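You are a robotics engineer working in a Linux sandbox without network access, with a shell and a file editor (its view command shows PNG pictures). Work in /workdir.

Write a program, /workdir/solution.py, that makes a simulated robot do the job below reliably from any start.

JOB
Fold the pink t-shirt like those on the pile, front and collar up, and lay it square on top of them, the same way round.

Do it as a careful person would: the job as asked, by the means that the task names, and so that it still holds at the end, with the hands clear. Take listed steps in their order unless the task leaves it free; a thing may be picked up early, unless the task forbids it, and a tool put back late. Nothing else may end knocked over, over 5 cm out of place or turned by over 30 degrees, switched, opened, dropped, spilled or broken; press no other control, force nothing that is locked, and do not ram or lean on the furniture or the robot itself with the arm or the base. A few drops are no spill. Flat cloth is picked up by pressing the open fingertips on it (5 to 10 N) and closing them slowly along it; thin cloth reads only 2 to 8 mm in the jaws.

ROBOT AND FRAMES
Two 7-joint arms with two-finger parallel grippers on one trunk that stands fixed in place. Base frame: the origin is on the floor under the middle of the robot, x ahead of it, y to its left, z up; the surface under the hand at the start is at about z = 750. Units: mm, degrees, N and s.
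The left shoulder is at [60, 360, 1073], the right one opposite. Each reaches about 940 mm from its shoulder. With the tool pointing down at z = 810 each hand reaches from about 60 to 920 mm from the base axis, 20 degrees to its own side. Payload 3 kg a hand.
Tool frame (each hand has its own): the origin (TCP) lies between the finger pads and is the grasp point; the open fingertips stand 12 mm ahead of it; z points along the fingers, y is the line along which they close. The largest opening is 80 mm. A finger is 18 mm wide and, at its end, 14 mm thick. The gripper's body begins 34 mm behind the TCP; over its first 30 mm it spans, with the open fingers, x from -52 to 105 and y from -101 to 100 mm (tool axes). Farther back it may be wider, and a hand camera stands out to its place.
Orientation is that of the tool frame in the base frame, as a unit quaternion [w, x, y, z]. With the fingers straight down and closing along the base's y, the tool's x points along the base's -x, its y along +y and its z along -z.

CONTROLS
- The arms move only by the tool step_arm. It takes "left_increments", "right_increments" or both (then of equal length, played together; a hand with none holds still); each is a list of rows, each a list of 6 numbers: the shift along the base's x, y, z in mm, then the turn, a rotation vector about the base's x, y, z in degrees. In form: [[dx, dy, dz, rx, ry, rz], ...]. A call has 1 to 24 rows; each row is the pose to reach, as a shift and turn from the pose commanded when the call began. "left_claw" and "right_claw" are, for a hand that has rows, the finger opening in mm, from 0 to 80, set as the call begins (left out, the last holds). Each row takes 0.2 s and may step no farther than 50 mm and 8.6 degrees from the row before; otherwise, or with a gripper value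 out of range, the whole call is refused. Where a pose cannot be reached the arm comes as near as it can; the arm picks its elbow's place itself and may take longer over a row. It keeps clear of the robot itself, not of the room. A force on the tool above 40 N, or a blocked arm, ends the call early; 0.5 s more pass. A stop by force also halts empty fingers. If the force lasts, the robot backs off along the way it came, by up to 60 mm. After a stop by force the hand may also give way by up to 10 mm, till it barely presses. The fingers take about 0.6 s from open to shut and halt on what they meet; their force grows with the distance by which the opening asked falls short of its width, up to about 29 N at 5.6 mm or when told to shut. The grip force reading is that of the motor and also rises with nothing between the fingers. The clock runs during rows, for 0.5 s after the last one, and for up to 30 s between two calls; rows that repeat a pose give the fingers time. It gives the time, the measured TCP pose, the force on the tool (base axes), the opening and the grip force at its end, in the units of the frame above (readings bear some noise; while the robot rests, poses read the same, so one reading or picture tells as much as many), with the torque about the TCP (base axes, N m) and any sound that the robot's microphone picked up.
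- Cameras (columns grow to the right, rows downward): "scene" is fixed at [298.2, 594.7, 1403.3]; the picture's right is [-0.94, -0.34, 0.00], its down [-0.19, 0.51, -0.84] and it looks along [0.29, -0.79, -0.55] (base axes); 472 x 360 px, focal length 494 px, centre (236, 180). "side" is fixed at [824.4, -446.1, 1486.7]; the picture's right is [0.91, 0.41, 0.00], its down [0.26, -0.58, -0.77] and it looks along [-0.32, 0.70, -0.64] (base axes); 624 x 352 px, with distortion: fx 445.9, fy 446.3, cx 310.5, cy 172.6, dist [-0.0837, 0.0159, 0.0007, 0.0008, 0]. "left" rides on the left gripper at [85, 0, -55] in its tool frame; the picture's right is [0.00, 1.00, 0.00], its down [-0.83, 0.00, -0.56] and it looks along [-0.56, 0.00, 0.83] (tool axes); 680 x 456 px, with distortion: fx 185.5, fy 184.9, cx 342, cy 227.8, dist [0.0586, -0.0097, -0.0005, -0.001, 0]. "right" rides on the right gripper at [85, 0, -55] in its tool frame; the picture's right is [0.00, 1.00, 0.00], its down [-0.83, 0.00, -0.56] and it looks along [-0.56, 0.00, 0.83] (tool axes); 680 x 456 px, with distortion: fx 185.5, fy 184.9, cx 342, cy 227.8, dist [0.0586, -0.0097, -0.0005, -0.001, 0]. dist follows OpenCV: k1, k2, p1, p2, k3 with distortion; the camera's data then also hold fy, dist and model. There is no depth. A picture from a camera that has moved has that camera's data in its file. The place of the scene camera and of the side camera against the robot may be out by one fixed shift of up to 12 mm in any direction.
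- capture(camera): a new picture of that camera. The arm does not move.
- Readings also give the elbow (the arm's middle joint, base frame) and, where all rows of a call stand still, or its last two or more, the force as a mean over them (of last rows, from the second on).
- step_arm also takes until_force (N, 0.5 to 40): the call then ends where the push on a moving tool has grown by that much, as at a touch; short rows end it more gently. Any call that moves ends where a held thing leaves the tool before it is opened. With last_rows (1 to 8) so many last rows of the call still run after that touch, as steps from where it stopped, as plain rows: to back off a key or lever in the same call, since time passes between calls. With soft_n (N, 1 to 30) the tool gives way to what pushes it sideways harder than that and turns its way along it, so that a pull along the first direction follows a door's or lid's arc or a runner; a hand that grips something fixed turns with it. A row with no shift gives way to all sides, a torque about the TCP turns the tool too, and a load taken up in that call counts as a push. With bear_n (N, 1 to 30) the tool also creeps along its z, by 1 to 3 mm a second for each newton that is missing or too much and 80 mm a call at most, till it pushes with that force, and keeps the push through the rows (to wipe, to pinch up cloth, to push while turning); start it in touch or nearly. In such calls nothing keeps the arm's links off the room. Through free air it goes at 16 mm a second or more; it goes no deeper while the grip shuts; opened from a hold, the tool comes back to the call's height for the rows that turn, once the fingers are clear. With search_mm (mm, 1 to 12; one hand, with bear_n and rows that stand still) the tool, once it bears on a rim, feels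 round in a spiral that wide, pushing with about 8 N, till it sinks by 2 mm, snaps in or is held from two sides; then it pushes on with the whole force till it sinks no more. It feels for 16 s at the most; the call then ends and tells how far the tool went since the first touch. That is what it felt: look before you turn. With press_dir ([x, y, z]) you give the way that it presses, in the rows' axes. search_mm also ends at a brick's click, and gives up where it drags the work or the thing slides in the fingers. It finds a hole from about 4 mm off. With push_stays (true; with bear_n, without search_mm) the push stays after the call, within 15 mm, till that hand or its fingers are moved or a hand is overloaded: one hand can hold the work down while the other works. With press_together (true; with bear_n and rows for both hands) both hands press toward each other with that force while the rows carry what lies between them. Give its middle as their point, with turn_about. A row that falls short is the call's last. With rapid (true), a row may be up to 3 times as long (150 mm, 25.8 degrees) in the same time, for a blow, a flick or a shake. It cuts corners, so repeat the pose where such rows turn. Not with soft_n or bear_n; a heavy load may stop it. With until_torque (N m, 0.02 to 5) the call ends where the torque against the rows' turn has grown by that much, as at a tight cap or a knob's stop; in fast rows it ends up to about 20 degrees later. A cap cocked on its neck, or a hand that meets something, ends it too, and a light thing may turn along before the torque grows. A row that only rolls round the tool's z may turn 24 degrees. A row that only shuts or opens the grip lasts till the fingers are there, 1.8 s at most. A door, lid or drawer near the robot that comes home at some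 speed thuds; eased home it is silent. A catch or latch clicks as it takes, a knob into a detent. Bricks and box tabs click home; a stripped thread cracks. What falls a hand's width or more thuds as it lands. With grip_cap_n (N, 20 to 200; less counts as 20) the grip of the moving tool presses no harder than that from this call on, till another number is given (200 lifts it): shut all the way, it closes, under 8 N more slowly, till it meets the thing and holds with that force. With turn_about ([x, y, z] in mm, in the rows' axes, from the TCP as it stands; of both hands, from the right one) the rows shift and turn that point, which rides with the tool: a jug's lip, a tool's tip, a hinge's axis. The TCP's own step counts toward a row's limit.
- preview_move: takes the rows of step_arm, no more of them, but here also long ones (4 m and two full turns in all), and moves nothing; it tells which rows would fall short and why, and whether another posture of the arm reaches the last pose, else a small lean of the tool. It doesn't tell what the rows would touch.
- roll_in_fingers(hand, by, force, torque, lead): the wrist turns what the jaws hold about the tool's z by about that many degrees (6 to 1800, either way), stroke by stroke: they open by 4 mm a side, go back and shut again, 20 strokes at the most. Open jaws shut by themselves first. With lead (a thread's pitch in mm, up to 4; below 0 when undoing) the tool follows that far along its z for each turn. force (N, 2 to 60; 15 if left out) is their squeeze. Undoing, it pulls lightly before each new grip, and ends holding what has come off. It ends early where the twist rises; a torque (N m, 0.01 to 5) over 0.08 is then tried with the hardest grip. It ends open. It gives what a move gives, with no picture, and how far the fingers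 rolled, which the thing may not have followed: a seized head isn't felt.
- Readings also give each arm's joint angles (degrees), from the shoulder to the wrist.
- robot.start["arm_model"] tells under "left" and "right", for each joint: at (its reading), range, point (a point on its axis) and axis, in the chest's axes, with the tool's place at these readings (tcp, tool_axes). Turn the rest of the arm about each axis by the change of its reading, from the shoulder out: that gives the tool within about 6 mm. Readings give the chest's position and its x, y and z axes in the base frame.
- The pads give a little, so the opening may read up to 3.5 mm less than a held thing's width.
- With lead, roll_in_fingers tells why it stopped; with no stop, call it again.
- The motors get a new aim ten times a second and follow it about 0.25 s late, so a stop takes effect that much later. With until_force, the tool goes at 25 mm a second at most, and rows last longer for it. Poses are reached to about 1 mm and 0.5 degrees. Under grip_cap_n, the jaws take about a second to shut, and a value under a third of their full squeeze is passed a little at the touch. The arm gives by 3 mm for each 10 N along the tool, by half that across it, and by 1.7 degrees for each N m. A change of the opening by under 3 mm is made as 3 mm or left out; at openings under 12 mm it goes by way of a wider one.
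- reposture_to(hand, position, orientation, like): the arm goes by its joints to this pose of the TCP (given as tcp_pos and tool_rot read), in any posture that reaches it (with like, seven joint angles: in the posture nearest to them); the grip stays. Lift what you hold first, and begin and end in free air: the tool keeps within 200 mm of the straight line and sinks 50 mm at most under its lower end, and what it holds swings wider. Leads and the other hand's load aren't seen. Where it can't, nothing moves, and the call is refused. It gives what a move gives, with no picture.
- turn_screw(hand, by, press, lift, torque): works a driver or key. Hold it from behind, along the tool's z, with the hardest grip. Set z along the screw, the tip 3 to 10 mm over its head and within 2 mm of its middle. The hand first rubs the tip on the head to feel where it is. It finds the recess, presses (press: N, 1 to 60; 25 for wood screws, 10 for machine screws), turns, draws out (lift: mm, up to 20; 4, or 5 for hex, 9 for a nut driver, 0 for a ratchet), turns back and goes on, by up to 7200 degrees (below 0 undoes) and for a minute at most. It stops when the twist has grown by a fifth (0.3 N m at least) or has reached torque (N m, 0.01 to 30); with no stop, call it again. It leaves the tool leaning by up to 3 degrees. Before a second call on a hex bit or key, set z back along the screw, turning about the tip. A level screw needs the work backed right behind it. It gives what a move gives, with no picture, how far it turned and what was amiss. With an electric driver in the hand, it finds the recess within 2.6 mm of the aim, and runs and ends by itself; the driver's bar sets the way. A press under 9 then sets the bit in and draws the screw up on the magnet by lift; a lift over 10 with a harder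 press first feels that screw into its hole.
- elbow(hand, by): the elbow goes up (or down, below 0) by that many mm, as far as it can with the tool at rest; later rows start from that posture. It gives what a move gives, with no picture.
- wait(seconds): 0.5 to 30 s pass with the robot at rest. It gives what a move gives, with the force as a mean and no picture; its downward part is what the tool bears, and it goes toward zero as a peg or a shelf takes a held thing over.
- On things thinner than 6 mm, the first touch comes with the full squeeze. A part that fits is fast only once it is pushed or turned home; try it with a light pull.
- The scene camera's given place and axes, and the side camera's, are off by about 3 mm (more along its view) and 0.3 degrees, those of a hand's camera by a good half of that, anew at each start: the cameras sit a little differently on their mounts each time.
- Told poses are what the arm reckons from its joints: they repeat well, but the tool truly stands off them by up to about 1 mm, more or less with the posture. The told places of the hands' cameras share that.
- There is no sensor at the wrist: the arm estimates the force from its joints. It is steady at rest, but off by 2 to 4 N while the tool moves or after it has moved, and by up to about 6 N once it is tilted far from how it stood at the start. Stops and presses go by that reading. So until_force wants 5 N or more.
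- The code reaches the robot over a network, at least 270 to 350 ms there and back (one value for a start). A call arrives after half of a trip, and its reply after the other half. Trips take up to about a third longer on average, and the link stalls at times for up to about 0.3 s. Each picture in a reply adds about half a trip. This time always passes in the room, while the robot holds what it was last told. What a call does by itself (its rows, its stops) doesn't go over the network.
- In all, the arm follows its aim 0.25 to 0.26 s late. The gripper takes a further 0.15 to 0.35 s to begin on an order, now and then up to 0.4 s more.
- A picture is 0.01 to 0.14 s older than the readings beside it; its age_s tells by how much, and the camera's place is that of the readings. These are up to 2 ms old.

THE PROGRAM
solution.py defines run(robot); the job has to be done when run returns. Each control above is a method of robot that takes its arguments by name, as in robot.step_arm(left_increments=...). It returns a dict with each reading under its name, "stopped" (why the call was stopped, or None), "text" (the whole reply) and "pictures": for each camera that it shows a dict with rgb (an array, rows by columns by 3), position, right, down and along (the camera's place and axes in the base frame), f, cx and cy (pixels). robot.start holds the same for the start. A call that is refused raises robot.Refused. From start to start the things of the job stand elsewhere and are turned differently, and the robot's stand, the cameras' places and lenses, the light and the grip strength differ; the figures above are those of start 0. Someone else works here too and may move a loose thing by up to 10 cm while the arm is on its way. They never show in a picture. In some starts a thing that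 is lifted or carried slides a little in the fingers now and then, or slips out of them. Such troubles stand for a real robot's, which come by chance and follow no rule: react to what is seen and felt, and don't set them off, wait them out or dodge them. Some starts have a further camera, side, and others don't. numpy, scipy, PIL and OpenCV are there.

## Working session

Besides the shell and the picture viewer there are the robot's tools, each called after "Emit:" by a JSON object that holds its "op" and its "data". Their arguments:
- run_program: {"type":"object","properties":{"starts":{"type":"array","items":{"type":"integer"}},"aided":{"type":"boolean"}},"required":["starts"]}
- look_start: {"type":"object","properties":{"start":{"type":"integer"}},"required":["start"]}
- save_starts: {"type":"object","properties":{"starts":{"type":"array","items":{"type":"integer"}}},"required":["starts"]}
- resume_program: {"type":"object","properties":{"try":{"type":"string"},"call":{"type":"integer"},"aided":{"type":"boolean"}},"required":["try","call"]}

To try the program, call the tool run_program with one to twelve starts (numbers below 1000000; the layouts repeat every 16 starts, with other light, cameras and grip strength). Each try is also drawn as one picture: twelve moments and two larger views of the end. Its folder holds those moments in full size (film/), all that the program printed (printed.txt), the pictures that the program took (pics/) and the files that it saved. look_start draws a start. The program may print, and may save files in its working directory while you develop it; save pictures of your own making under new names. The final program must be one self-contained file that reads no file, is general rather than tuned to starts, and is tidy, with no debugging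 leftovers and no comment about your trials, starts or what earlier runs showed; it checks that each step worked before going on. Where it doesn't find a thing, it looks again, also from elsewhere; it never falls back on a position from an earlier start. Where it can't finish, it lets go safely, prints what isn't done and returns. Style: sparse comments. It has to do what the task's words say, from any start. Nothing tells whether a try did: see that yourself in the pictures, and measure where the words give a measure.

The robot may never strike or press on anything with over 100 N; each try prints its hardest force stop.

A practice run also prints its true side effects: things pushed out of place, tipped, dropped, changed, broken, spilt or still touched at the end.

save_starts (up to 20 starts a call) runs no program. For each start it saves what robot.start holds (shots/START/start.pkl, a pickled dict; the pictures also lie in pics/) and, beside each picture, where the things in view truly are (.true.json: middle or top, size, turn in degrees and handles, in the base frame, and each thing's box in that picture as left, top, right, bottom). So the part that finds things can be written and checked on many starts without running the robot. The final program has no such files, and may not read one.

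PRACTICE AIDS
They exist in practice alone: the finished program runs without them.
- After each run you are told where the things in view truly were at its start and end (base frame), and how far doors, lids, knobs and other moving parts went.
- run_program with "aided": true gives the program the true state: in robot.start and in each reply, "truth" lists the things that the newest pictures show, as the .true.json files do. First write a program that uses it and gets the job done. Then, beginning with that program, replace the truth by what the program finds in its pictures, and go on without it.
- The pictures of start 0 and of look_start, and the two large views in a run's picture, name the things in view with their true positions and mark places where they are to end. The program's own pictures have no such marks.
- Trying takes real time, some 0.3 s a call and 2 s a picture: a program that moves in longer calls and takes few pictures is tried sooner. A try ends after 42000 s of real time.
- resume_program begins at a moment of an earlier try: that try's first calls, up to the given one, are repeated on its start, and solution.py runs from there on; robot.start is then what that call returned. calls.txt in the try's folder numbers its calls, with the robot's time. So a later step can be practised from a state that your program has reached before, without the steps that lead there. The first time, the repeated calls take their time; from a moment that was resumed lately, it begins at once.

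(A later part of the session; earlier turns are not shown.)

```bash
cd /workdir && cat src/core.py src/shirt.py src/debug.py src/var1.py src/real1.py; tail -20 solution.py
```

```text
"""Spread a crumpled t-shirt, fold it and stack it on the pile of folded ones."""
import itertools

import cv2
import numpy as np
from scipy import ndimage, optimize, stats
from scipy.spatial.transform import Rotation

LEFT, RIGHT = HANDS = ("left", "right")
OTHER = {LEFT: RIGHT, RIGHT: LEFT}
SIDE = {LEFT: 1.0, RIGHT: -1.0}
SHOULDER = {LEFT: np.array([60.0, 360.0, 1073.0]), RIGHT: np.array([60.0, -360.0, 1073.0])}
TABLE_Z = 750.0
FINGERTIP = 12.0
NEAREST = 290.0
PINCH_REACH, LOW_REACH, HIGH_REACH = 835.0, 865.0, 900.0
DOWN = np.diag([-1.0, 1.0, -1.0])

SOFTNESS = 14.0

CELL = 2.0
GRID_X = np.arange(100.0, 1250.0, CELL)
GRID_Y = np.arange(-1000.0, 850.0, CELL)


class Trouble(Exception):
    """The job cannot go on."""


class Mishap(Exception):
    """A step failed and can be made good."""


# ---------------------------------------------------------------- geometry

def unit(v):
    v = np.asarray(v, float)
    return v / max(np.linalg.norm(v), 1e-9)


def heading(v):
    return np.degrees(np.arctan2(v[1], v[0]))


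def direction(angle):
    return np.array([np.cos(np.radians(angle)), np.sin(np.radians(angle))])


def normal(v):
    return np.array([-v[1], v[0]])


def wrap(angle, period=360.0):
    return (angle + period / 2) % period - period / 2


def turned(points, angle):
    d = direction(angle)
    return np.asarray(points, float) @ np.array([d, normal(d)])


def at(xy, height):
    return np.array([xy[0], xy[1], TABLE_Z + height])


def rotation(vector):
    return Rotation.from_rotvec(vector).as_matrix()


def tool(yaw, tilt=0.0):
    """Fingers down, camera behind them as seen along yaw; tilt swings them ahead."""
    return Rotation.from_euler("ZY", [yaw, -tilt], degrees=True).as_matrix() @ DOWN


def bearing(hand, xy):
    return heading(np.asarray(xy)[:2] - SHOULDER[hand][:2])


def radius(hand, xy):
    return np.linalg.norm(np.asarray(xy)[..., :2] - SHOULDER[hand][:2], axis=-1)


def slack(hand, pos, rot):
    """How far the wrist is from the limit of the stretched arm."""
    arm = pos - 207.0 * rot[:, 2] - SHOULDER[hand]
    along = arm @ rot[:, 2]
    across = np.linalg.norm(arm - along * rot[:, 2])
    return 719.0 - np.hypot(along, across - 88.0)


def air_pose(hand, xy, height, yaw, tilt=0.0):
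    """Fingertips at the given height; leans outward as the reach demands, and rises if the lean needs room."""
    axis = np.append(-normal(direction(bearing(hand, xy))), 0.0)
    for lean in np.arange(0.0, min(75.0, 38.0 + 0.5 * height), 2.0):
        rot = rotation(axis * np.radians(lean)) @ tool(yaw, tilt)
        pos = at(xy, max(height, 2.0 * (lean - 19.0))) - FINGERTIP * rot[:, 2]
        if slack(hand, pos, rot) > 12:
            break
    return pos, rot


def press_pose(hand, xy, height, yaw, tilt=0.0):
    """Level fingertips at the given height; strays from the tilt, then from the yaw, as the reach demands."""
    natural = bearing(hand, xy)
    for swerve in range(0, 91, 10):
        turn = yaw + np.clip(wrap(natural - yaw, 180.0), -swerve, swerve)
        for slant in sorted(range(-32, 21, 4), key=lambda t: abs(t - tilt)):
            rot = tool(turn, slant)
            pos = at(xy, height + 7.0 * abs(np.sin(np.radians(slant)))) - FINGERTIP * rot[:, 2]
            if slack(hand, pos, rot) > 7:
                return pos, rot
    return air_pose(hand, xy, height, yaw)


def twist(hand, xy, yaw):
    """How far the last joint stands from the middle of its range."""
    return abs(yaw - bearing(hand, xy) + SIDE[hand] * 45.0)


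def unwound(hand, pos, rot):
    """The yaw of a pose, counted so that it stays within the last joint's range."""
    middle = bearing(hand, pos) - SIDE[hand] * 45.0
    return middle + wrap(heading(rot[:, 1]) - 90.0 - middle)


def easy_yaw(hand, xy, ridge, swing=0.0, goal=None, facing=None):
    """A yaw that pinches up a ridge of this heading and leaves room for a swing on the way to the goal."""
    def strain(yaw):
        worst = max(twist(hand, xy, yaw), twist(hand, xy if goal is None else goal, yaw + swing))
        liked = bearing(hand, xy) / 2 if facing is None else heading(facing - xy)
        return worst + 5 * max(worst - 140, 0) - (25 if facing is None else 90) * np.cos(np.radians(yaw + swing / 2 - liked))

    return min(wrap(ridge, 180.0) + np.array([-180.0, 0.0, 180.0]), key=strain)


def reach_margin(hand, xy, limit):
    r = radius(hand, xy)
    return np.minimum(limit - r, r - NEAREST)


def pair_margin(left, right, limit):
    """How well both hands can be at these places at once: their reach, and how far they are from crossing."""
    rays = [(left + right) / 2 - SHOULDER[hand][:2] for hand in HANDS]
    ahead = sum(ray / np.linalg.norm(ray, axis=-1, keepdims=True).clip(min=1) for ray in rays)
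    apart = left - right
    abreast = (ahead[..., 0] * apart[..., 1] - ahead[..., 1] * apart[..., 0]) / np.linalg.norm(ahead, axis=-1).clip(min=0.1)
    return np.min([reach_margin(LEFT, left, limit), reach_margin(RIGHT, right, limit), 0.8 * (abreast - 55.0)], axis=0)


# ---------------------------------------------------------------- pictures

def project(pic, points):
    d = points - pic["position"]
    depth = d @ pic["along"]
    ahead = depth > 1.0
    depth = np.where(ahead, depth, 1.0)
    x, y = d @ pic["right"] / depth, d @ pic["down"] / depth
    r2 = x * x + y * y
    if "dist" in pic:
        k1, k2, p1, p2, k3 = pic["dist"]
        gain = 1 + r2 * (k1 + r2 * (k2 + r2 * k3))
        x, y = (x * gain + 2 * p1 * x * y + p2 * (r2 + 2 * x * x),
                y * gain + p1 * (r2 + 2 * y * y) + 2 * p2 * x * y)
    ahead &= r2 < 5.5
    u = np.where(ahead, pic["cx"] + pic["f"] * x, -99.0)
    v = np.where(ahead, pic["cy"] + pic.get("fy", pic["f"]) * y, -99.0)
    return u.astype(np.float32), v.astype(np.float32)


def cells(xy):
    return (np.asarray(xy, float) - [GRID_X[0], GRID_Y[0]]) / CELL


def places(mask):
    return np.argwhere(mask) * CELL + [GRID_X[0], GRID_Y[0]]


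def sample(grid, xy, outside=0.0):
    index = np.moveaxis(cells(xy), -1, 0)
    return ndimage.map_coordinates(grid, index.reshape(2, -1), order=1, cval=outside,
                                   output=float).reshape(index.shape[1:])


def drawn(polygon):
    mask = np.zeros((len(GRID_X), len(GRID_Y)), np.uint8)
    cv2.fillPoly(mask, [np.round(cells(polygon)[:, ::-1] * 16).astype(np.int32)], 1, shift=4)
    return mask > 0


def disc(radius):
    size = 2 * int(round(radius / CELL)) + 1
    return cv2.getStructuringElement(cv2.MORPH_ELLIPSE, (size, size))


def opened(mask, radius):
    return cv2.morphologyEx(mask.astype(np.uint8), cv2.MORPH_OPEN, disc(radius)) > 0


def closed(mask, radius):
    return cv2.morphologyEx(mask.astype(np.uint8), cv2.MORPH_CLOSE, disc(radius)) > 0


def grown(mask, radius):
    return cv2.dilate(mask.astype(np.uint8), disc(radius)) > 0


def depth_inside(mask):
    """Signed distance to the mask's outline in mm, positive inside."""
    inner = cv2.distanceTransform(mask.astype(np.uint8), cv2.DIST_L2, 5)
    outer = cv2.distanceTransform((~mask).astype(np.uint8), cv2.DIST_L2, 5)
    return np.where(mask, inner - 0.5, 0.5 - outer) * CELL


def biggest(mask, within=None):
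    count, labels = cv2.connectedComponents(mask.astype(np.uint8))
    sizes = np.bincount(labels[mask if within is None else mask & within], minlength=count)
    if count < 2 or sizes[1:].max() == 0:
        return np.zeros_like(mask)
    return labels == 1 + np.argmax(sizes[1:])


def outline(mask):
    contours, _ = cv2.findContours(mask.astype(np.uint8), cv2.RETR_EXTERNAL, cv2.CHAIN_APPROX_NONE)
    return max(contours, key=len)[:, 0, ::-1] * CELL + [GRID_X[0], GRID_Y[0]]


def area(mask):
    return mask.sum() * CELL ** 2


class View:
    """A picture of a hand camera, laid onto a level plane and sorted by colour."""

    def __init__(self, pic, height=4.0):
        self.pic = pic
        step = 4
        x, y = np.meshgrid(GRID_X[0] + CELL * (np.arange(0, len(GRID_X) + step, step) + (step - 1) / 2),
                           GRID_Y[0] + CELL * (np.arange(0, len(GRID_Y) + step, step) + (step - 1) / 2),
                           indexing="ij")
        coarse = project(pic, np.dstack([x, y, np.full(x.shape, TABLE_Z + height)]))
        u, v = (cv2.resize(m, None, fx=step, fy=step)[:len(GRID_X), :len(GRID_Y)] for m in coarse)
        rows, columns = pic["rgb"].shape[:2]
        solid = cv2.erode((coarse[0] > -90).astype(np.uint8), np.ones((3, 3), np.uint8))
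        solid = cv2.resize(solid, None, fx=step, fy=step, interpolation=cv2.INTER_NEAREST)
        self.seen = ((u > 1) & (u < columns - 2) & (v > 1) & (v < 0.8 * rows)
                     & (solid[:len(GRID_X), :len(GRID_Y)] > 0))
        smooth = cv2.GaussianBlur(pic["rgb"].astype(np.float32), (0, 0), 0.6)
        self.rgb = cv2.remap(smooth, u, v, cv2.INTER_LINEAR)
        log = np.log(self.rgb + 4.0)
        red, blue = log[..., 0] - log[..., 1], log[..., 2] - log[..., 1]
        woody = self.seen & (red > 0.16) & (red < 0.42) & (blue < -0.24)
        if woody.sum() > 2000:
            red, blue = red + 0.25 - np.median(red[woody]), blue - 0.36 - np.median(blue[woody])
        self.red, self.blue, self.light = red, blue, log.mean(axis=2)
        self.wood = self.seen & (red > 0.15) & (red < 0.5) & (blue < -0.17)
        self.pink = self.seen & (red > 0.24) & (blue >= -0.17) & (self.rgb[..., 0] > 25)
        self.printed = self.seen & (red > 0.85)
        self.teal = self.seen & (red < -0.11) & (np.abs(blue) < 0.2) & (self.rgb[..., 1] > 35)


# ---------------------------------------------------------------- arms

class Arms:
    def __init__(self, robot):
        self.robot = robot
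        self.last = robot.start
        self.pose = {hand: self.measured(hand) for hand in HANDS}

    def measured(self, hand):
        w, x, y, z = self.last[hand + "_tool_rot"]
        return np.array(self.last[hand + "_tcp_pos"], float), Rotation.from_quat([x, y, z, w]).as_matrix()

    @property
    def time(self):
        return self.last["t"]

    def pos(self, hand):
        return self.pose[hand][0].copy()

    def yaw(self, hand):
        return unwound(hand, *self.pose[hand])

    def gap(self, hand):
        return self.last[hand + "_finger_gap"]

    def force(self, hand):
        return np.array(self.last[hand + "_force"], float)

    def shifted(self, hand, shift):
        return self.pose[hand][0] + shift, self.pose[hand][1]

    def rows(self, legs, stride):
        """A leg is {hand: pose}, with an own stride in mm if paired with one, or a number of rows to wait."""
        now, rows = dict(self.pose), []
        for leg in legs:
            if isinstance(leg, int):
                rows += [now] * leg
                continue
            leg, step = leg if isinstance(leg, tuple) else (leg, stride)
            goal = {**now, **leg}
            shift = {h: goal[h][0] - now[h][0] for h in HANDS}
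            spin = {h: np.radians([0, 0, unwound(h, *goal[h]) - unwound(h, *now[h])]) for h in HANDS}
            tip = {h: Rotation.from_matrix(goal[h][1] @ (rotation(spin[h]) @ now[h][1]).T).as_rotvec() for h in HANDS}
            swing = np.radians(8.2 if stride <= 50 else 20.0)
            count = int(np.ceil(max(max(np.linalg.norm(shift[h]) / step, np.linalg.norm(abs(spin[h]) + abs(tip[h])) / swing, 1)
                                    for h in HANDS)))
            for share in np.arange(1, count + 1) / count:
                rows.append({h: (now[h][0] + share * shift[h], rotation(share * tip[h]) @ rotation(share * spin[h]) @ now[h][1])
                             for h in HANDS})
            now = goal
        return rows

    def increments(self, rows, hands):
        call = {}
        for hand in hands:
            pos, rot = self.pose[hand]
            call[hand + "_increments"] = [
                [*map(float, row[hand][0] - pos),
                 *map(float, Rotation.from_matrix(row[hand][1] @ rot.T).as_rotvec(degrees=True))]
                for row in rows]
        return call

    def move(self, legs, jaws=None, stride=48.0, **options):
        """Play the legs; returns why the move ended early, or None."""
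        jaws = jaws or {}
        hands = set(jaws)
        for leg in legs:
            if not isinstance(leg, int):
                hands |= set(leg[0] if isinstance(leg, tuple) else leg)
        if stride > 50:
            options["rapid"] = True
        rows = self.rows(legs, stride)
        for first in range(0, len(rows), 24):
            part = rows[first:first + 24]
            claws = {hand + "_claw": float(jaws[hand]) for hand in jaws if first == 0}
            self.last = self.robot.step_arm(**self.increments(part, hands), **claws, **options)
            astray = False
            for hand in hands:
                measured = self.measured(hand)
                off = np.linalg.norm(measured[0] - part[-1][hand][0]) > 14
                free = off or self.last["stopped"] or "bear_n" in options
                self.pose[hand] = measured if free else part[-1][hand]
                astray |= bool(off)
            if self.last["stopped"] or (astray and "bear_n" not in options):
                return self.last["stopped"] or "an arm fell short"
        return None

    def untwist(self, hand):
        """Bring an elbow that has swung far out of the arm's plane back up."""
        if abs(self.last[hand + "_joint angles"][2]) < 80:
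            return
        pos, rot = self.pose[hand]
        x, y, z, w = Rotation.from_matrix(rot).as_quat()
        like = [-bearing(hand, pos), 10.0, 0.0, 100.0, 0.0, 60.0, self.yaw(hand) - bearing(hand, pos)]
        try:
            self.last = self.robot.reposture_to(hand=hand, position=pos.tolist(), orientation=[w, x, y, z],
                                                like=[float(angle) for angle in like])
            self.pose[hand] = self.measured(hand)
        except self.robot.Refused:
            pass

    def picture(self, camera):
        return self.robot.capture(camera=camera)["pictures"][camera]


# ---------------------------------------------------------------- table

class Table:
    """Where the table's top is, and how much of it is free."""

    def __init__(self, views):
        wood = np.any([v.wood for v in views], axis=0)
        pink = np.any([v.pink for v in views], axis=0)
        top = biggest(opened(closed(wood, 4), 14))
        if area(top) < 1e5:
            raise Trouble("the table is not in view")
        self.top = drawn(cv2.convexHull(outline(top).astype(np.float32))[:, 0])
        shirt = biggest(opened(pink & ~wood & self.top, 10))
        bare = closed(top | (grown(shirt, 30) & self.top), 10)
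        self.free = biggest(opened(bare, 90), shirt if shirt.any() else None)
        self.free = grown(self.free, 45) & bare
        self.room = depth_inside(self.free)

    def best_place(self, margins, angles):
        """The spot and angle with the best soft minimum of margins(place), where place maps a point there."""
        spots = np.stack(np.meshgrid(np.arange(250.0, 950.0, 10.0), np.arange(-600.0, 650.0, 10.0)), -1).reshape(-1, 2)
< truncated lines 387-554 >
...R, -200)
            rim = sample(shirt.depth, v[:2] + turned(Shirt.RIM[~on_sleeve(Shirt.RIM)] * v[3:], v[2]), -200)
            return np.concatenate([np.where(on_sleeve(local), seen.clip(max=0), seen), rim.clip(max=0), (v[3:] - 1) * 100])

        middle = places(shirt.mask).mean(axis=0)
        fit = min((optimize.least_squares(misfit, [*middle, angle, 1, 1], loss="soft_l1", f_scale=4.0, max_nfev=25,
                                          ftol=1e-3, x_scale=[5, 5, 1.5, 0.02, 0.02])
                   for angle in shirt.angle + np.arange(0, 360, 90)), key=lambda fit: fit.cost)
        self.centre, self.angle, self.scale = fit.x[:2], fit.x[2], fit.x[3:]
        self.error = np.abs(fit.fun[:-2]).sum() / len(shirt.samples)
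        self.see(shirt.mask)

    def hem_corner(self, side):
        zone = self.points[self.points[:, 0] < -110]
        scores = zone @ [-0.45, side]
        return self.place(*zone[scores > scores.max() - 2.5].mean(axis=0))

    def sleeve_end(self, side):
        band = self.points[np.abs(self.points[:, 0] - 85) < 55]
        outer = band[side * band[:, 1] > side * self.side(side, 85, 55) - 10]
        return np.array([outer[:, 0].mean(), side * (side * outer[:, 1]).max()])


class Slab(Piece):
    """A folded, roughly oblong piece whose length runs near the given heading."""

    def __init__(self, mask, angle):
        core = biggest(opened(mask, 24))
        if not core.any():
            raise Mishap("the folded shirt is not in view")
        middle, _, turn = cv2.minAreaRect(outline(core).astype(np.float32))
        self.angle = angle + wrap(turn - angle, 90.0)
        self.centre = np.array(middle)
        for _ in range(2):
            self.see(core)
            low, high = self.end(-1, span=60), self.end(1, span=60)
            stations = np.arange(low + 25, high - 35, 6.0)
            if len(stations) < 5:
                raise Mishap("the folded shirt is too short")
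            left, right = (np.array([self.side(side, x, 4) for x in stations]) for side in (1, -1))
            slope, offset = stats.theilslopes((left + right) / 2, stations, method="joint")[:2]
            self.centre = self.place((low + high) / 2, offset + slope * (low + high) / 2)
            self.angle += np.degrees(np.arctan(slope))
        self.see(mask)
        low, high = self.end(-1, span=60), self.end(1, span=60)
        self.centre = self.place((low + high) / 2, 0)
        self.length, self.width = high - low + CELL, np.median(left - right) + CELL
        self.see(mask)
        self.overhang = (np.abs(self.points) - [self.length / 2, self.width / 2]).max()
        self.fill = area(mask) / (self.length * self.width)
        self.size = np.array([self.length, self.width])

    def corners(self):
        return self.centre + turned(self.size / 2 * [(1, 1), (1, -1), (-1, -1), (-1, 1)], self.angle)

    def furrows(self, view):
        """How dark the valleys in the middle of the top are, leaving out the print and the collar."""
        shade = cv2.GaussianBlur(np.log(view.rgb[..., 0] + 4.0), (0, 0), 1.0)
        zone = np.stack(np.meshgrid(np.linspace(20, self.length - 60, 80) - self.length / 2, np.linspace(-55, 55, 56)), -1)
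        zone = self.centre + turned(zone.reshape(-1, 2), self.angle)
        zone = zone[sample(grown(closed(view.printed, 8), 6), zone) < 0.1]
        return np.percentile(sample(cv2.morphologyEx(shade, cv2.MORPH_BLACKHAT, disc(20)), zone), 90)


class Pile(Slab):
    """The topmost folded shirt: its middle, size and the heading of its collar."""

    HEIGHT = 40.0
    ROUNDING = 15.0

    @classmethod
    def seen_in(cls, view):
        mask = biggest(opened(closed(view.teal, 4), 10))
        if 2.5e4 < area(mask) < 6e4 and not (grown(mask, 8) & ~view.seen).any():
            return cls(view, mask)
        return None

    def __init__(self, view, mask):
        _, size, angle = cv2.minAreaRect(outline(mask).astype(np.float32))
        super().__init__(mask, angle + 90.0 * (size[1] > size[0]))
        angle = self.angle
        detail = np.abs(view.light - cv2.GaussianBlur(view.light, (0, 0), 5))
        zone = np.stack(np.meshgrid(np.linspace(-75, -25, 25) + self.length / 2, np.linspace(-55, 55, 45)), -1)
        self.angle = max((angle, angle + 180.0), key=lambda a: sample(detail, self.centre + turned(zone, a)).mean())
        self.size = self.size + self.ROUNDING
        self.centre = self.place(3.0, 0.0)


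import re, os, time, pickle, sys, traceback
START = int((re.findall(r'start(\d+)', os.getcwd()) or [os.environ.get('START', 0)])[-1])
REAL = 'runs' in os.getcwd()
LOG = open('log.txt', 'w') if REAL else sys.stdout
def log(*a): print(*[str(np.round(x, 1).tolist()).replace(', ', ',').replace('.0,', ',').replace('.0]', ']') if isinstance(x, (np.ndarray, np.floating, float)) else x for x in a], file=LOG, flush=True)
class Cap(BaseException): pass
class Spy:
    cap = 1e9; peek = False; prev = ''
    def __init__(s, robot):
        s.r = robot; s.start = robot.start; s.Refused = robot.Refused; s.t = robot.start.get('t', 0); s.shirt = None; s.n = 0; s.last = robot.start
        s.note(robot.start)
    def note(s, r):
        for t in r.get('truth') or []:
            if 'pink' in t['name']: s.shirt = t
    def where(s):
        f = sys._getframe(2); names = []
        while f and f.f_code.co_name not in ('work', 'run'):
            if f.f_code.co_name not in ('move', 'wrapped', 'picture', '<listcomp>', 'step_arm'): names.append(f.f_code.co_name)
            f = f.f_back
        return '<'.join(names[:2])
    def step_arm(s, **a):
        if s.t > s.cap: raise Cap()
        hs = [h for h in HANDS if h + '_increments' in a]; w = s.where()
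        if s.peek:
            opening = [h for h in hs if a.get(h + '_claw', 0) > 0 and s.last[h + '_finger_gap'] < 28]
            for cam in s.peek(w, opening, s.prev): s.capture(cam, 'peek')
        s.prev = w
        t = time.time(); r = s.r.step_arm(**a); s.n += 1; s.last = r
        log('#%d %s t=%.1f +%.1f %dr %.0fs' % (s.n, w, r['t'], r['t'] - s.t, len(a[hs[0] + '_increments']), time.time() - t),
            ' | '.join('%s %s f%s g%.1f j3=%d' % (h[0], np.round(r[h + '_tcp_pos']).astype(int).tolist(), np.round(r[h + '_force']).astype(int).tolist(), r[h + '_finger_gap'], r[h + '_joint angles'][2]) for h in hs).replace(', ', ','), (r['stopped'] or '')[:110])
        s.t = r['t']; return r
    def preview_move(s, **a):
        r = s.r.preview_move(**a); s.n += 1; log('#%d preview' % s.n, r['text'][:260].replace('\n', ' ')); return r
    def reposture_to(s, **a):
        s.n += 1
        try: r = s.r.reposture_to(**a)
        except s.Refused as e: log('reposture refused', str(e)[:150]); raise
        log('#%d reposture' % s.n, a['hand'], r['t'] - s.t, np.array(r[a['hand'] + '_joint angles'])); s.t = r['t']; s.last = r; return r
    def capture(s, camera, tag='cap'):
        r = s.r.capture(camera=camera); s.n += 1; s.note(r)
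        if camera not in r['pictures']: return r
        if REAL: pickle.dump((r['pictures'][camera], s.shirt), open('%s%03d_%s.pkl' % (tag, s.n, camera), 'wb'))
        if s.shirt and r.get('truth') and (camera != 'left' or tag == 'peek'):
            log('#%d %s' % (s.n, tag), camera, np.array(s.shirt['own_corners']), 'neck', np.array(s.shirt['neck']), 'open', str(s.shirt['lies_open']), 'top', s.shirt['top_z'])
        return r
    def __getattr__(s, k): return getattr(s.r, k)
def after(cls, name, fn):
    old = getattr(cls, name)
    def wrapped(self, *a, **k):
        r = old(self, *a, **k); fn(self, r, *a); return r
    setattr(cls, name, wrapped)
after(Shirt, '__init__', lambda s, r, *a: log('  SHIRT err', s.error, s.centre, s.angle, 'scale', s.scale * 100, 'crease', s.crease, 'area', area(s.mask) / 1e3))
after(Trunk, '__init__', lambda s, r, *a: log('  TRUNK err', s.error, s.centre, s.angle, 'scale', s.scale * 100))
after(Slab, '__init__', lambda s, r, *a: isinstance(s, Pile) or log('  SLAB', s.centre, 'angle', s.angle, 'LxW', s.length, s.width, 'over', s.overhang, 'fill', s.fill * 100))
after(Pile, '__init__', lambda s, r, *a: log('  PILE', s.centre, 'angle', s.angle, 'LxW', s.length, s.width))
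after(Table, 'best_place', lambda s, r, *a: log('  place', r[0], r[1], r[2]))
after(Job, 'front_up', lambda s, r, *a: log('  front', r))
after(Job, 'sleeve_fold', lambda s, r, *a: log('  sleeve', a[1], r[0].xy, r[1], r[2]))
after(Job, 'hem_fold', lambda s, r, *a: log('  hemfold', a[1], r[0].xy, r[1], r[2]))
Job.note = lambda s, m: log('  MISHAP', str(m)[:150])
def run(robot):
    robot = Spy(robot); setup(robot); t = time.time()
    try: robot.job = Job(robot); robot.job.work(); end = 'done'
    except Trouble as e: end = 'trouble ' + str(e)
    except Cap: end = 'cap'
    except Exception: end = 'crash'; log(traceback.format_exc())
    log(end); print(end, round(robot.t), round(time.time() - t))
after(Job, 'flaws', lambda s, r, *a: log('  FLAWS', r))
after(Slab, 'furrows', lambda s, r, *a: log('  furrows', r * 100))
after(Job, 'lay_by_corners', lambda s, r, *a: log('  laid', a[2]))

def variant():
    global CARRY, SLEEVE_PATH, CUFF_SHIFT, DRAW
    k = [0, 1, 2, 5, 6, 9, 12, 13, 15, 7, 10, 11, 3, 14, 4, 8].index(START % 16) % 12
    SLEEVE_PATH, CUFF_SHIFT = [((12, 0, 0.25), 0), ((0, 15, 0.25), 0), ((6, 0, 0.25), 28), ((-8, 30, 0.3), 0)][k % 4]
    CARRY = [(0, 14, 48), (0, 21, 60), (0, 27, 72)][[0, 1, 0, 2, 1, 2, 1, 1, 2, 0, 2, 1][k]]
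    log('VARIANT', SLEEVE_PATH, CUFF_SHIFT, CARRY, DRAW)

def setup(spy):
    variant(); spy.cap = 300
    def peek(w, opening, prev):
        return ['right'] if w == 'stack' and prev == 'stack' and not opening and spy.last['right_tcp_pos'][0] > spy.job.pile.centre[0] else []
    spy.peek = peek
    old = Job.flaws
    def flaws(s):
        r = old(s)
        if r and spy.t > 190: raise Cap()
        return r
    Job.flaws = flaws
after(Job, 'lay_by_corners', lambda s, r, *a: log('  laid', a[2]))

def variant():
    global CARRY, SLEEVE_PATH, CUFF_SHIFT, DRAW
    k = [0, 1, 2, 5, 6, 9, 12, 13, 15, 7, 10, 11, 3, 14, 4, 8].index(START % 16) % 12
    SLEEVE_PATH, CUFF_SHIFT = [((12, 0, 0.25), 0), ((0, 15, 0.25), 0), ((6, 0, 0.25), 28), ((-8, 30, 0.3), 0)][k % 4]
    CARRY = [(0, 14, 48), (0, 21, 60), (0, 27, 72)][[0, 1, 0, 2, 1, 2, 1, 1, 2, 0, 2, 1][k]]
    log('VARIANT', SLEEVE_PATH, CUFF_SHIFT, CARRY, DRAW)

def setup(spy):
    variant(); spy.cap = 300
    def peek(w, opening, prev):
        return ['right'] if w == 'stack' and prev == 'stack' and not opening and spy.last['right_tcp_pos'][0] > spy.job.pile.centre[0] else []
    spy.peek = peek
    old = Job.flaws
    def flaws(s):
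        r = old(s)
        if r and spy.t > 190: raise Cap()
        return r
    Job.flaws = flaws
```

```bash
cd /workdir && sed -n 383,400p src/core.py; sed -n 1,160p src/shirt.py
```

```text
    def best_place(self, margins, angles):
        """The spot and angle with the best soft minimum of margins(place), where place maps a point there."""
        spots = np.stack(np.meshgrid(np.arange(250.0, 950.0, 10.0), np.arange(-600.0, 650.0, 10.0)), -1).reshape(-1, 2)
        spots = spots[sample(self.room, spots, -999) > 0]
        best = (-np.inf, None, None)
        for angle in angles:
            listed = np.clip(margins(lambda *xy: spots + turned(xy, angle)), -900, 900)
            score = -SOFTNESS * np.log(np.exp(-listed / SOFTNESS).sum(axis=0))
            i = np.argmax(score)
            if score[i] > best[0]:
                best = (score[i], spots[i], angle)
        return best

    def space(self, xy, needed=0.0):
        return sample(self.room, xy, -999) - needed


# ---------------------------------------------------------------- shirt

# Half the outline of a spread t-shirt: x runs from the hem to the collar, y to the side.
HEM, ARMPIT, CUFF, SLEEVE, SHOULDER_SEAM, COLLAR, NAPE = HALF_OUTLINE = np.array(
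    [(-205, 157), (53, 157), (21, 208), (95, 245), (162, 152), (200, 54), (189, 25)], float)
BEND = 8.0


def mirrored(point, side):
    return np.asarray(point, float) * [1.0, side]


def along_polygon(polygon, count):
    ring = np.vstack([polygon, polygon[:1]])
    way = np.append(0.0, np.cumsum(np.linalg.norm(np.diff(ring, axis=0), axis=1)))
    stops = np.linspace(0.0, way[-1], count, endpoint=False)
    return np.column_stack([np.interp(stops, way, ring[:, 0]), np.interp(stops, way, ring[:, 1])])


class Shirt:
    """The outline of a t-shirt that lies open, or with one crease, matched to what is seen."""

    ANCHOR = np.array([GRID_X.mean(), GRID_Y.mean()])
    POLYGON = np.vstack([HALF_OUTLINE, mirrored(HALF_OUTLINE[::-1], -1)])
    DEPTH = depth_inside(drawn(POLYGON + ANCHOR))
    RIM = along_polygon(POLYGON, 90)
    BODY = places(DEPTH > 0)[::37] - ANCHOR
    NO_CREASE = (0.0, 400.0)
    PLAY = np.array([np.inf, np.inf, np.inf, 0.14, 0.14, np.inf, np.inf])

    def __init__(self, mask):
        self.mask, self.edge, self.depth = mask, outline(mask), depth_inside(mask)
        self.samples = along_polygon(self.edge, 110)
        fits = [self.refine(start) for start in self.search()]
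        self.error, values = min(fits, key=lambda fit: fit[0] + 0.8 * (fit[1][6] < 400))
        self.centre, self.angle, self.scale, self.crease = values[:2], values[2], values[3:5], values[5:]

    @classmethod
    def inside(cls, points, crease):
        n = direction(crease[0])
        gap = crease[1] - points @ n
        layers = [sample(cls.DEPTH, p + cls.ANCHOR, -200) for p in (points, points + (2 * gap + BEND)[..., None] * n)]
        return np.minimum(np.maximum(*layers), gap)

    @staticmethod
    def creased(points, crease):
        n = direction(crease[0])
        over = np.clip(points @ n - crease[1], 0.0, None)
        return points - (over + np.clip(over - BEND, 0.0, None))[..., None] * n

    def search(self):
        middle, size, samples = places(self.mask).mean(axis=0), area(self.mask), self.samples[::2]
        angles = np.arange(0.0, 360.0, 10.0)
        turns = np.array([turned(samples - middle, -angle) for angle in angles])
        found = []
        for crease in [self.NO_CREASE] + [(a, d) for a in range(0, 360, 15) for d in range(5, 200, 27)]:
            points = self.creased(self.BODY, crease)
            single = (points == self.BODY).all(axis=1) | (sample(self.DEPTH, points + self.ANCHOR) < 0)
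            if crease != self.NO_CREASE and abs(single.sum() * 37 * CELL ** 2 / size - 1) > 0.2:
                continue
            centre = points[single].mean(axis=0)
            errors = np.abs(self.inside(turns + centre, crease)).clip(max=40).mean(axis=1)
            angle = angles[np.argmin(errors)]
            found.append((errors.min(), np.array([*(middle - turned(centre, angle)), angle, 1.0, 1.0, *crease])))
        return [found[0][1]] + [start for _, start in sorted(found[1:], key=lambda f: f[0])[:7]]

    def refine(self, start):
        free = 5 if start[6] >= 400 else 7

        def misfit(values):
            v = np.append(values, start[free:])
            seen = self.inside(turned(self.samples - v[:2], -v[2]) / v[3:5], v[5:])
            rim = sample(self.depth, v[:2] + turned(self.creased(self.RIM, v[5:]) * v[3:5], v[2]), -200)
            return np.concatenate([seen, rim.clip(max=0), np.repeat(v[3:5] - 1, 12) * 90])

        fit = optimize.least_squares(misfit, start[:free], loss="soft_l1", f_scale=4.0, max_nfev=25, ftol=1e-3,
                                     x_scale=[5, 5, 1.5, 0.02, 0.02, 2, 5][:free],
                                     bounds=(1 - self.PLAY[:free], 1 + self.PLAY[:free]))
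        return np.abs(fit.fun[:-24]).clip(max=40).sum() / len(self.samples), np.append(fit.x, start[free:])

    def beyond(self, points):
        return points @ direction(self.crease[0]) - self.crease[1]

    def place(self, points):
        return self.centre + turned(self.creased(np.asarray(points, float), self.crease) * self.scale, self.angle)

    def corner(self, point):
        """Where this corner of the shirt is, if it stands out of the outline by itself."""
        guess = self.place(point)
        tip = tip_near(self.mask, guess, guess - self.edge.mean(axis=0))
        twin = point - 2 * self.beyond(point) * direction(self.crease[0])
        covered = sample(self.DEPTH, twin + self.ANCHOR, -200) > 4 and abs(self.beyond(point)) > 25
        others = [mirrored(p, side) for p in (HEM, SLEEVE) for side in (1, -1)]
        crowded = np.sort(np.linalg.norm(self.place(others) - guess, axis=1))[1] < 66
        blunt = corner_angle(self.mask, tip) > (150 if self.error < 7.5 else 125)
        if self.error > 9.5 or covered or crowded or blunt or np.linalg.norm(tip - guess) > 40:
            return None
        return tip


def tip_near(mask, guess, outward):
    edge = outline(mask)
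    gaps = np.linalg.norm(edge - guess, axis=1)
    near = edge[gaps < gaps.min() + 28]
    scores = near @ unit(outward)
    return near[scores > scores.max() - 1.5].mean(axis=0)


def corner_angle(mask, tip):
    return 360.0 * np.mean(sample(mask, tip + 45.0 * direction(np.arange(0.0, 360.0, 4.0)).T))


def sharp_corners(mask):
    """The pointed places of an outline with their angles, the sharpest first."""
    ring = along_polygon(outline(mask), 300)
    angles, found = np.array([corner_angle(mask, p) for p in ring]), []
    for i in np.argsort(angles):
        if angles[i] < 118 and all(np.linalg.norm(ring[i] - tip) > 45 for tip, _ in found):
            found.append((ring[i], angles[i]))
    return found


class Piece:
    """Cloth on the table, measured along and across its own heading."""

    def see(self, mask):
        self.mask, self.points = mask, turned(places(mask) - self.centre, -self.angle)

    def place(self, *xy):
        return self.centre + turned(xy, self.angle)

    def extent(self, axis, sign, middle, span):
        band = self.points[np.abs(self.points[:, 1 - axis] - middle) < span]
        if len(band) < 10:
            raise Mishap("the shirt is not where it was laid")
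        return sign * np.percentile(sign * band[:, axis], 99.6)

    def end(self, sign, across=0.0, span=10.0):
        return self.extent(0, sign, across, span)

    def side(self, sign, along, span=14.0):
        return self.extent(1, sign, along, span)


class Trunk(Piece):
    """The body of a shirt that lies open, whatever its sleeves do."""

    def __init__(self, shirt):
        def on_sleeve(points):
            return (np.abs(points[:, 1]) > 148) & (points[:, 0] > 10)

        def misfit(v):
            local = turned(shirt.samples - v[:2], -v[2]) / v[3:]
            seen = sample(Shirt.DEPTH, local + Shirt.ANCHOR, -200)
            rim = sample(shirt.depth, v[:2] + turned(Shirt.RIM[~on_sleeve(Shirt.RIM)] * v[3:], v[2]), -200)
            return np.concatenate([np.where(on_sleeve(local), seen.clip(max=0), seen), rim.clip(max=0), (v[3:] - 1) * 100])

        middle = places(shirt.mask).mean(axis=0)
```

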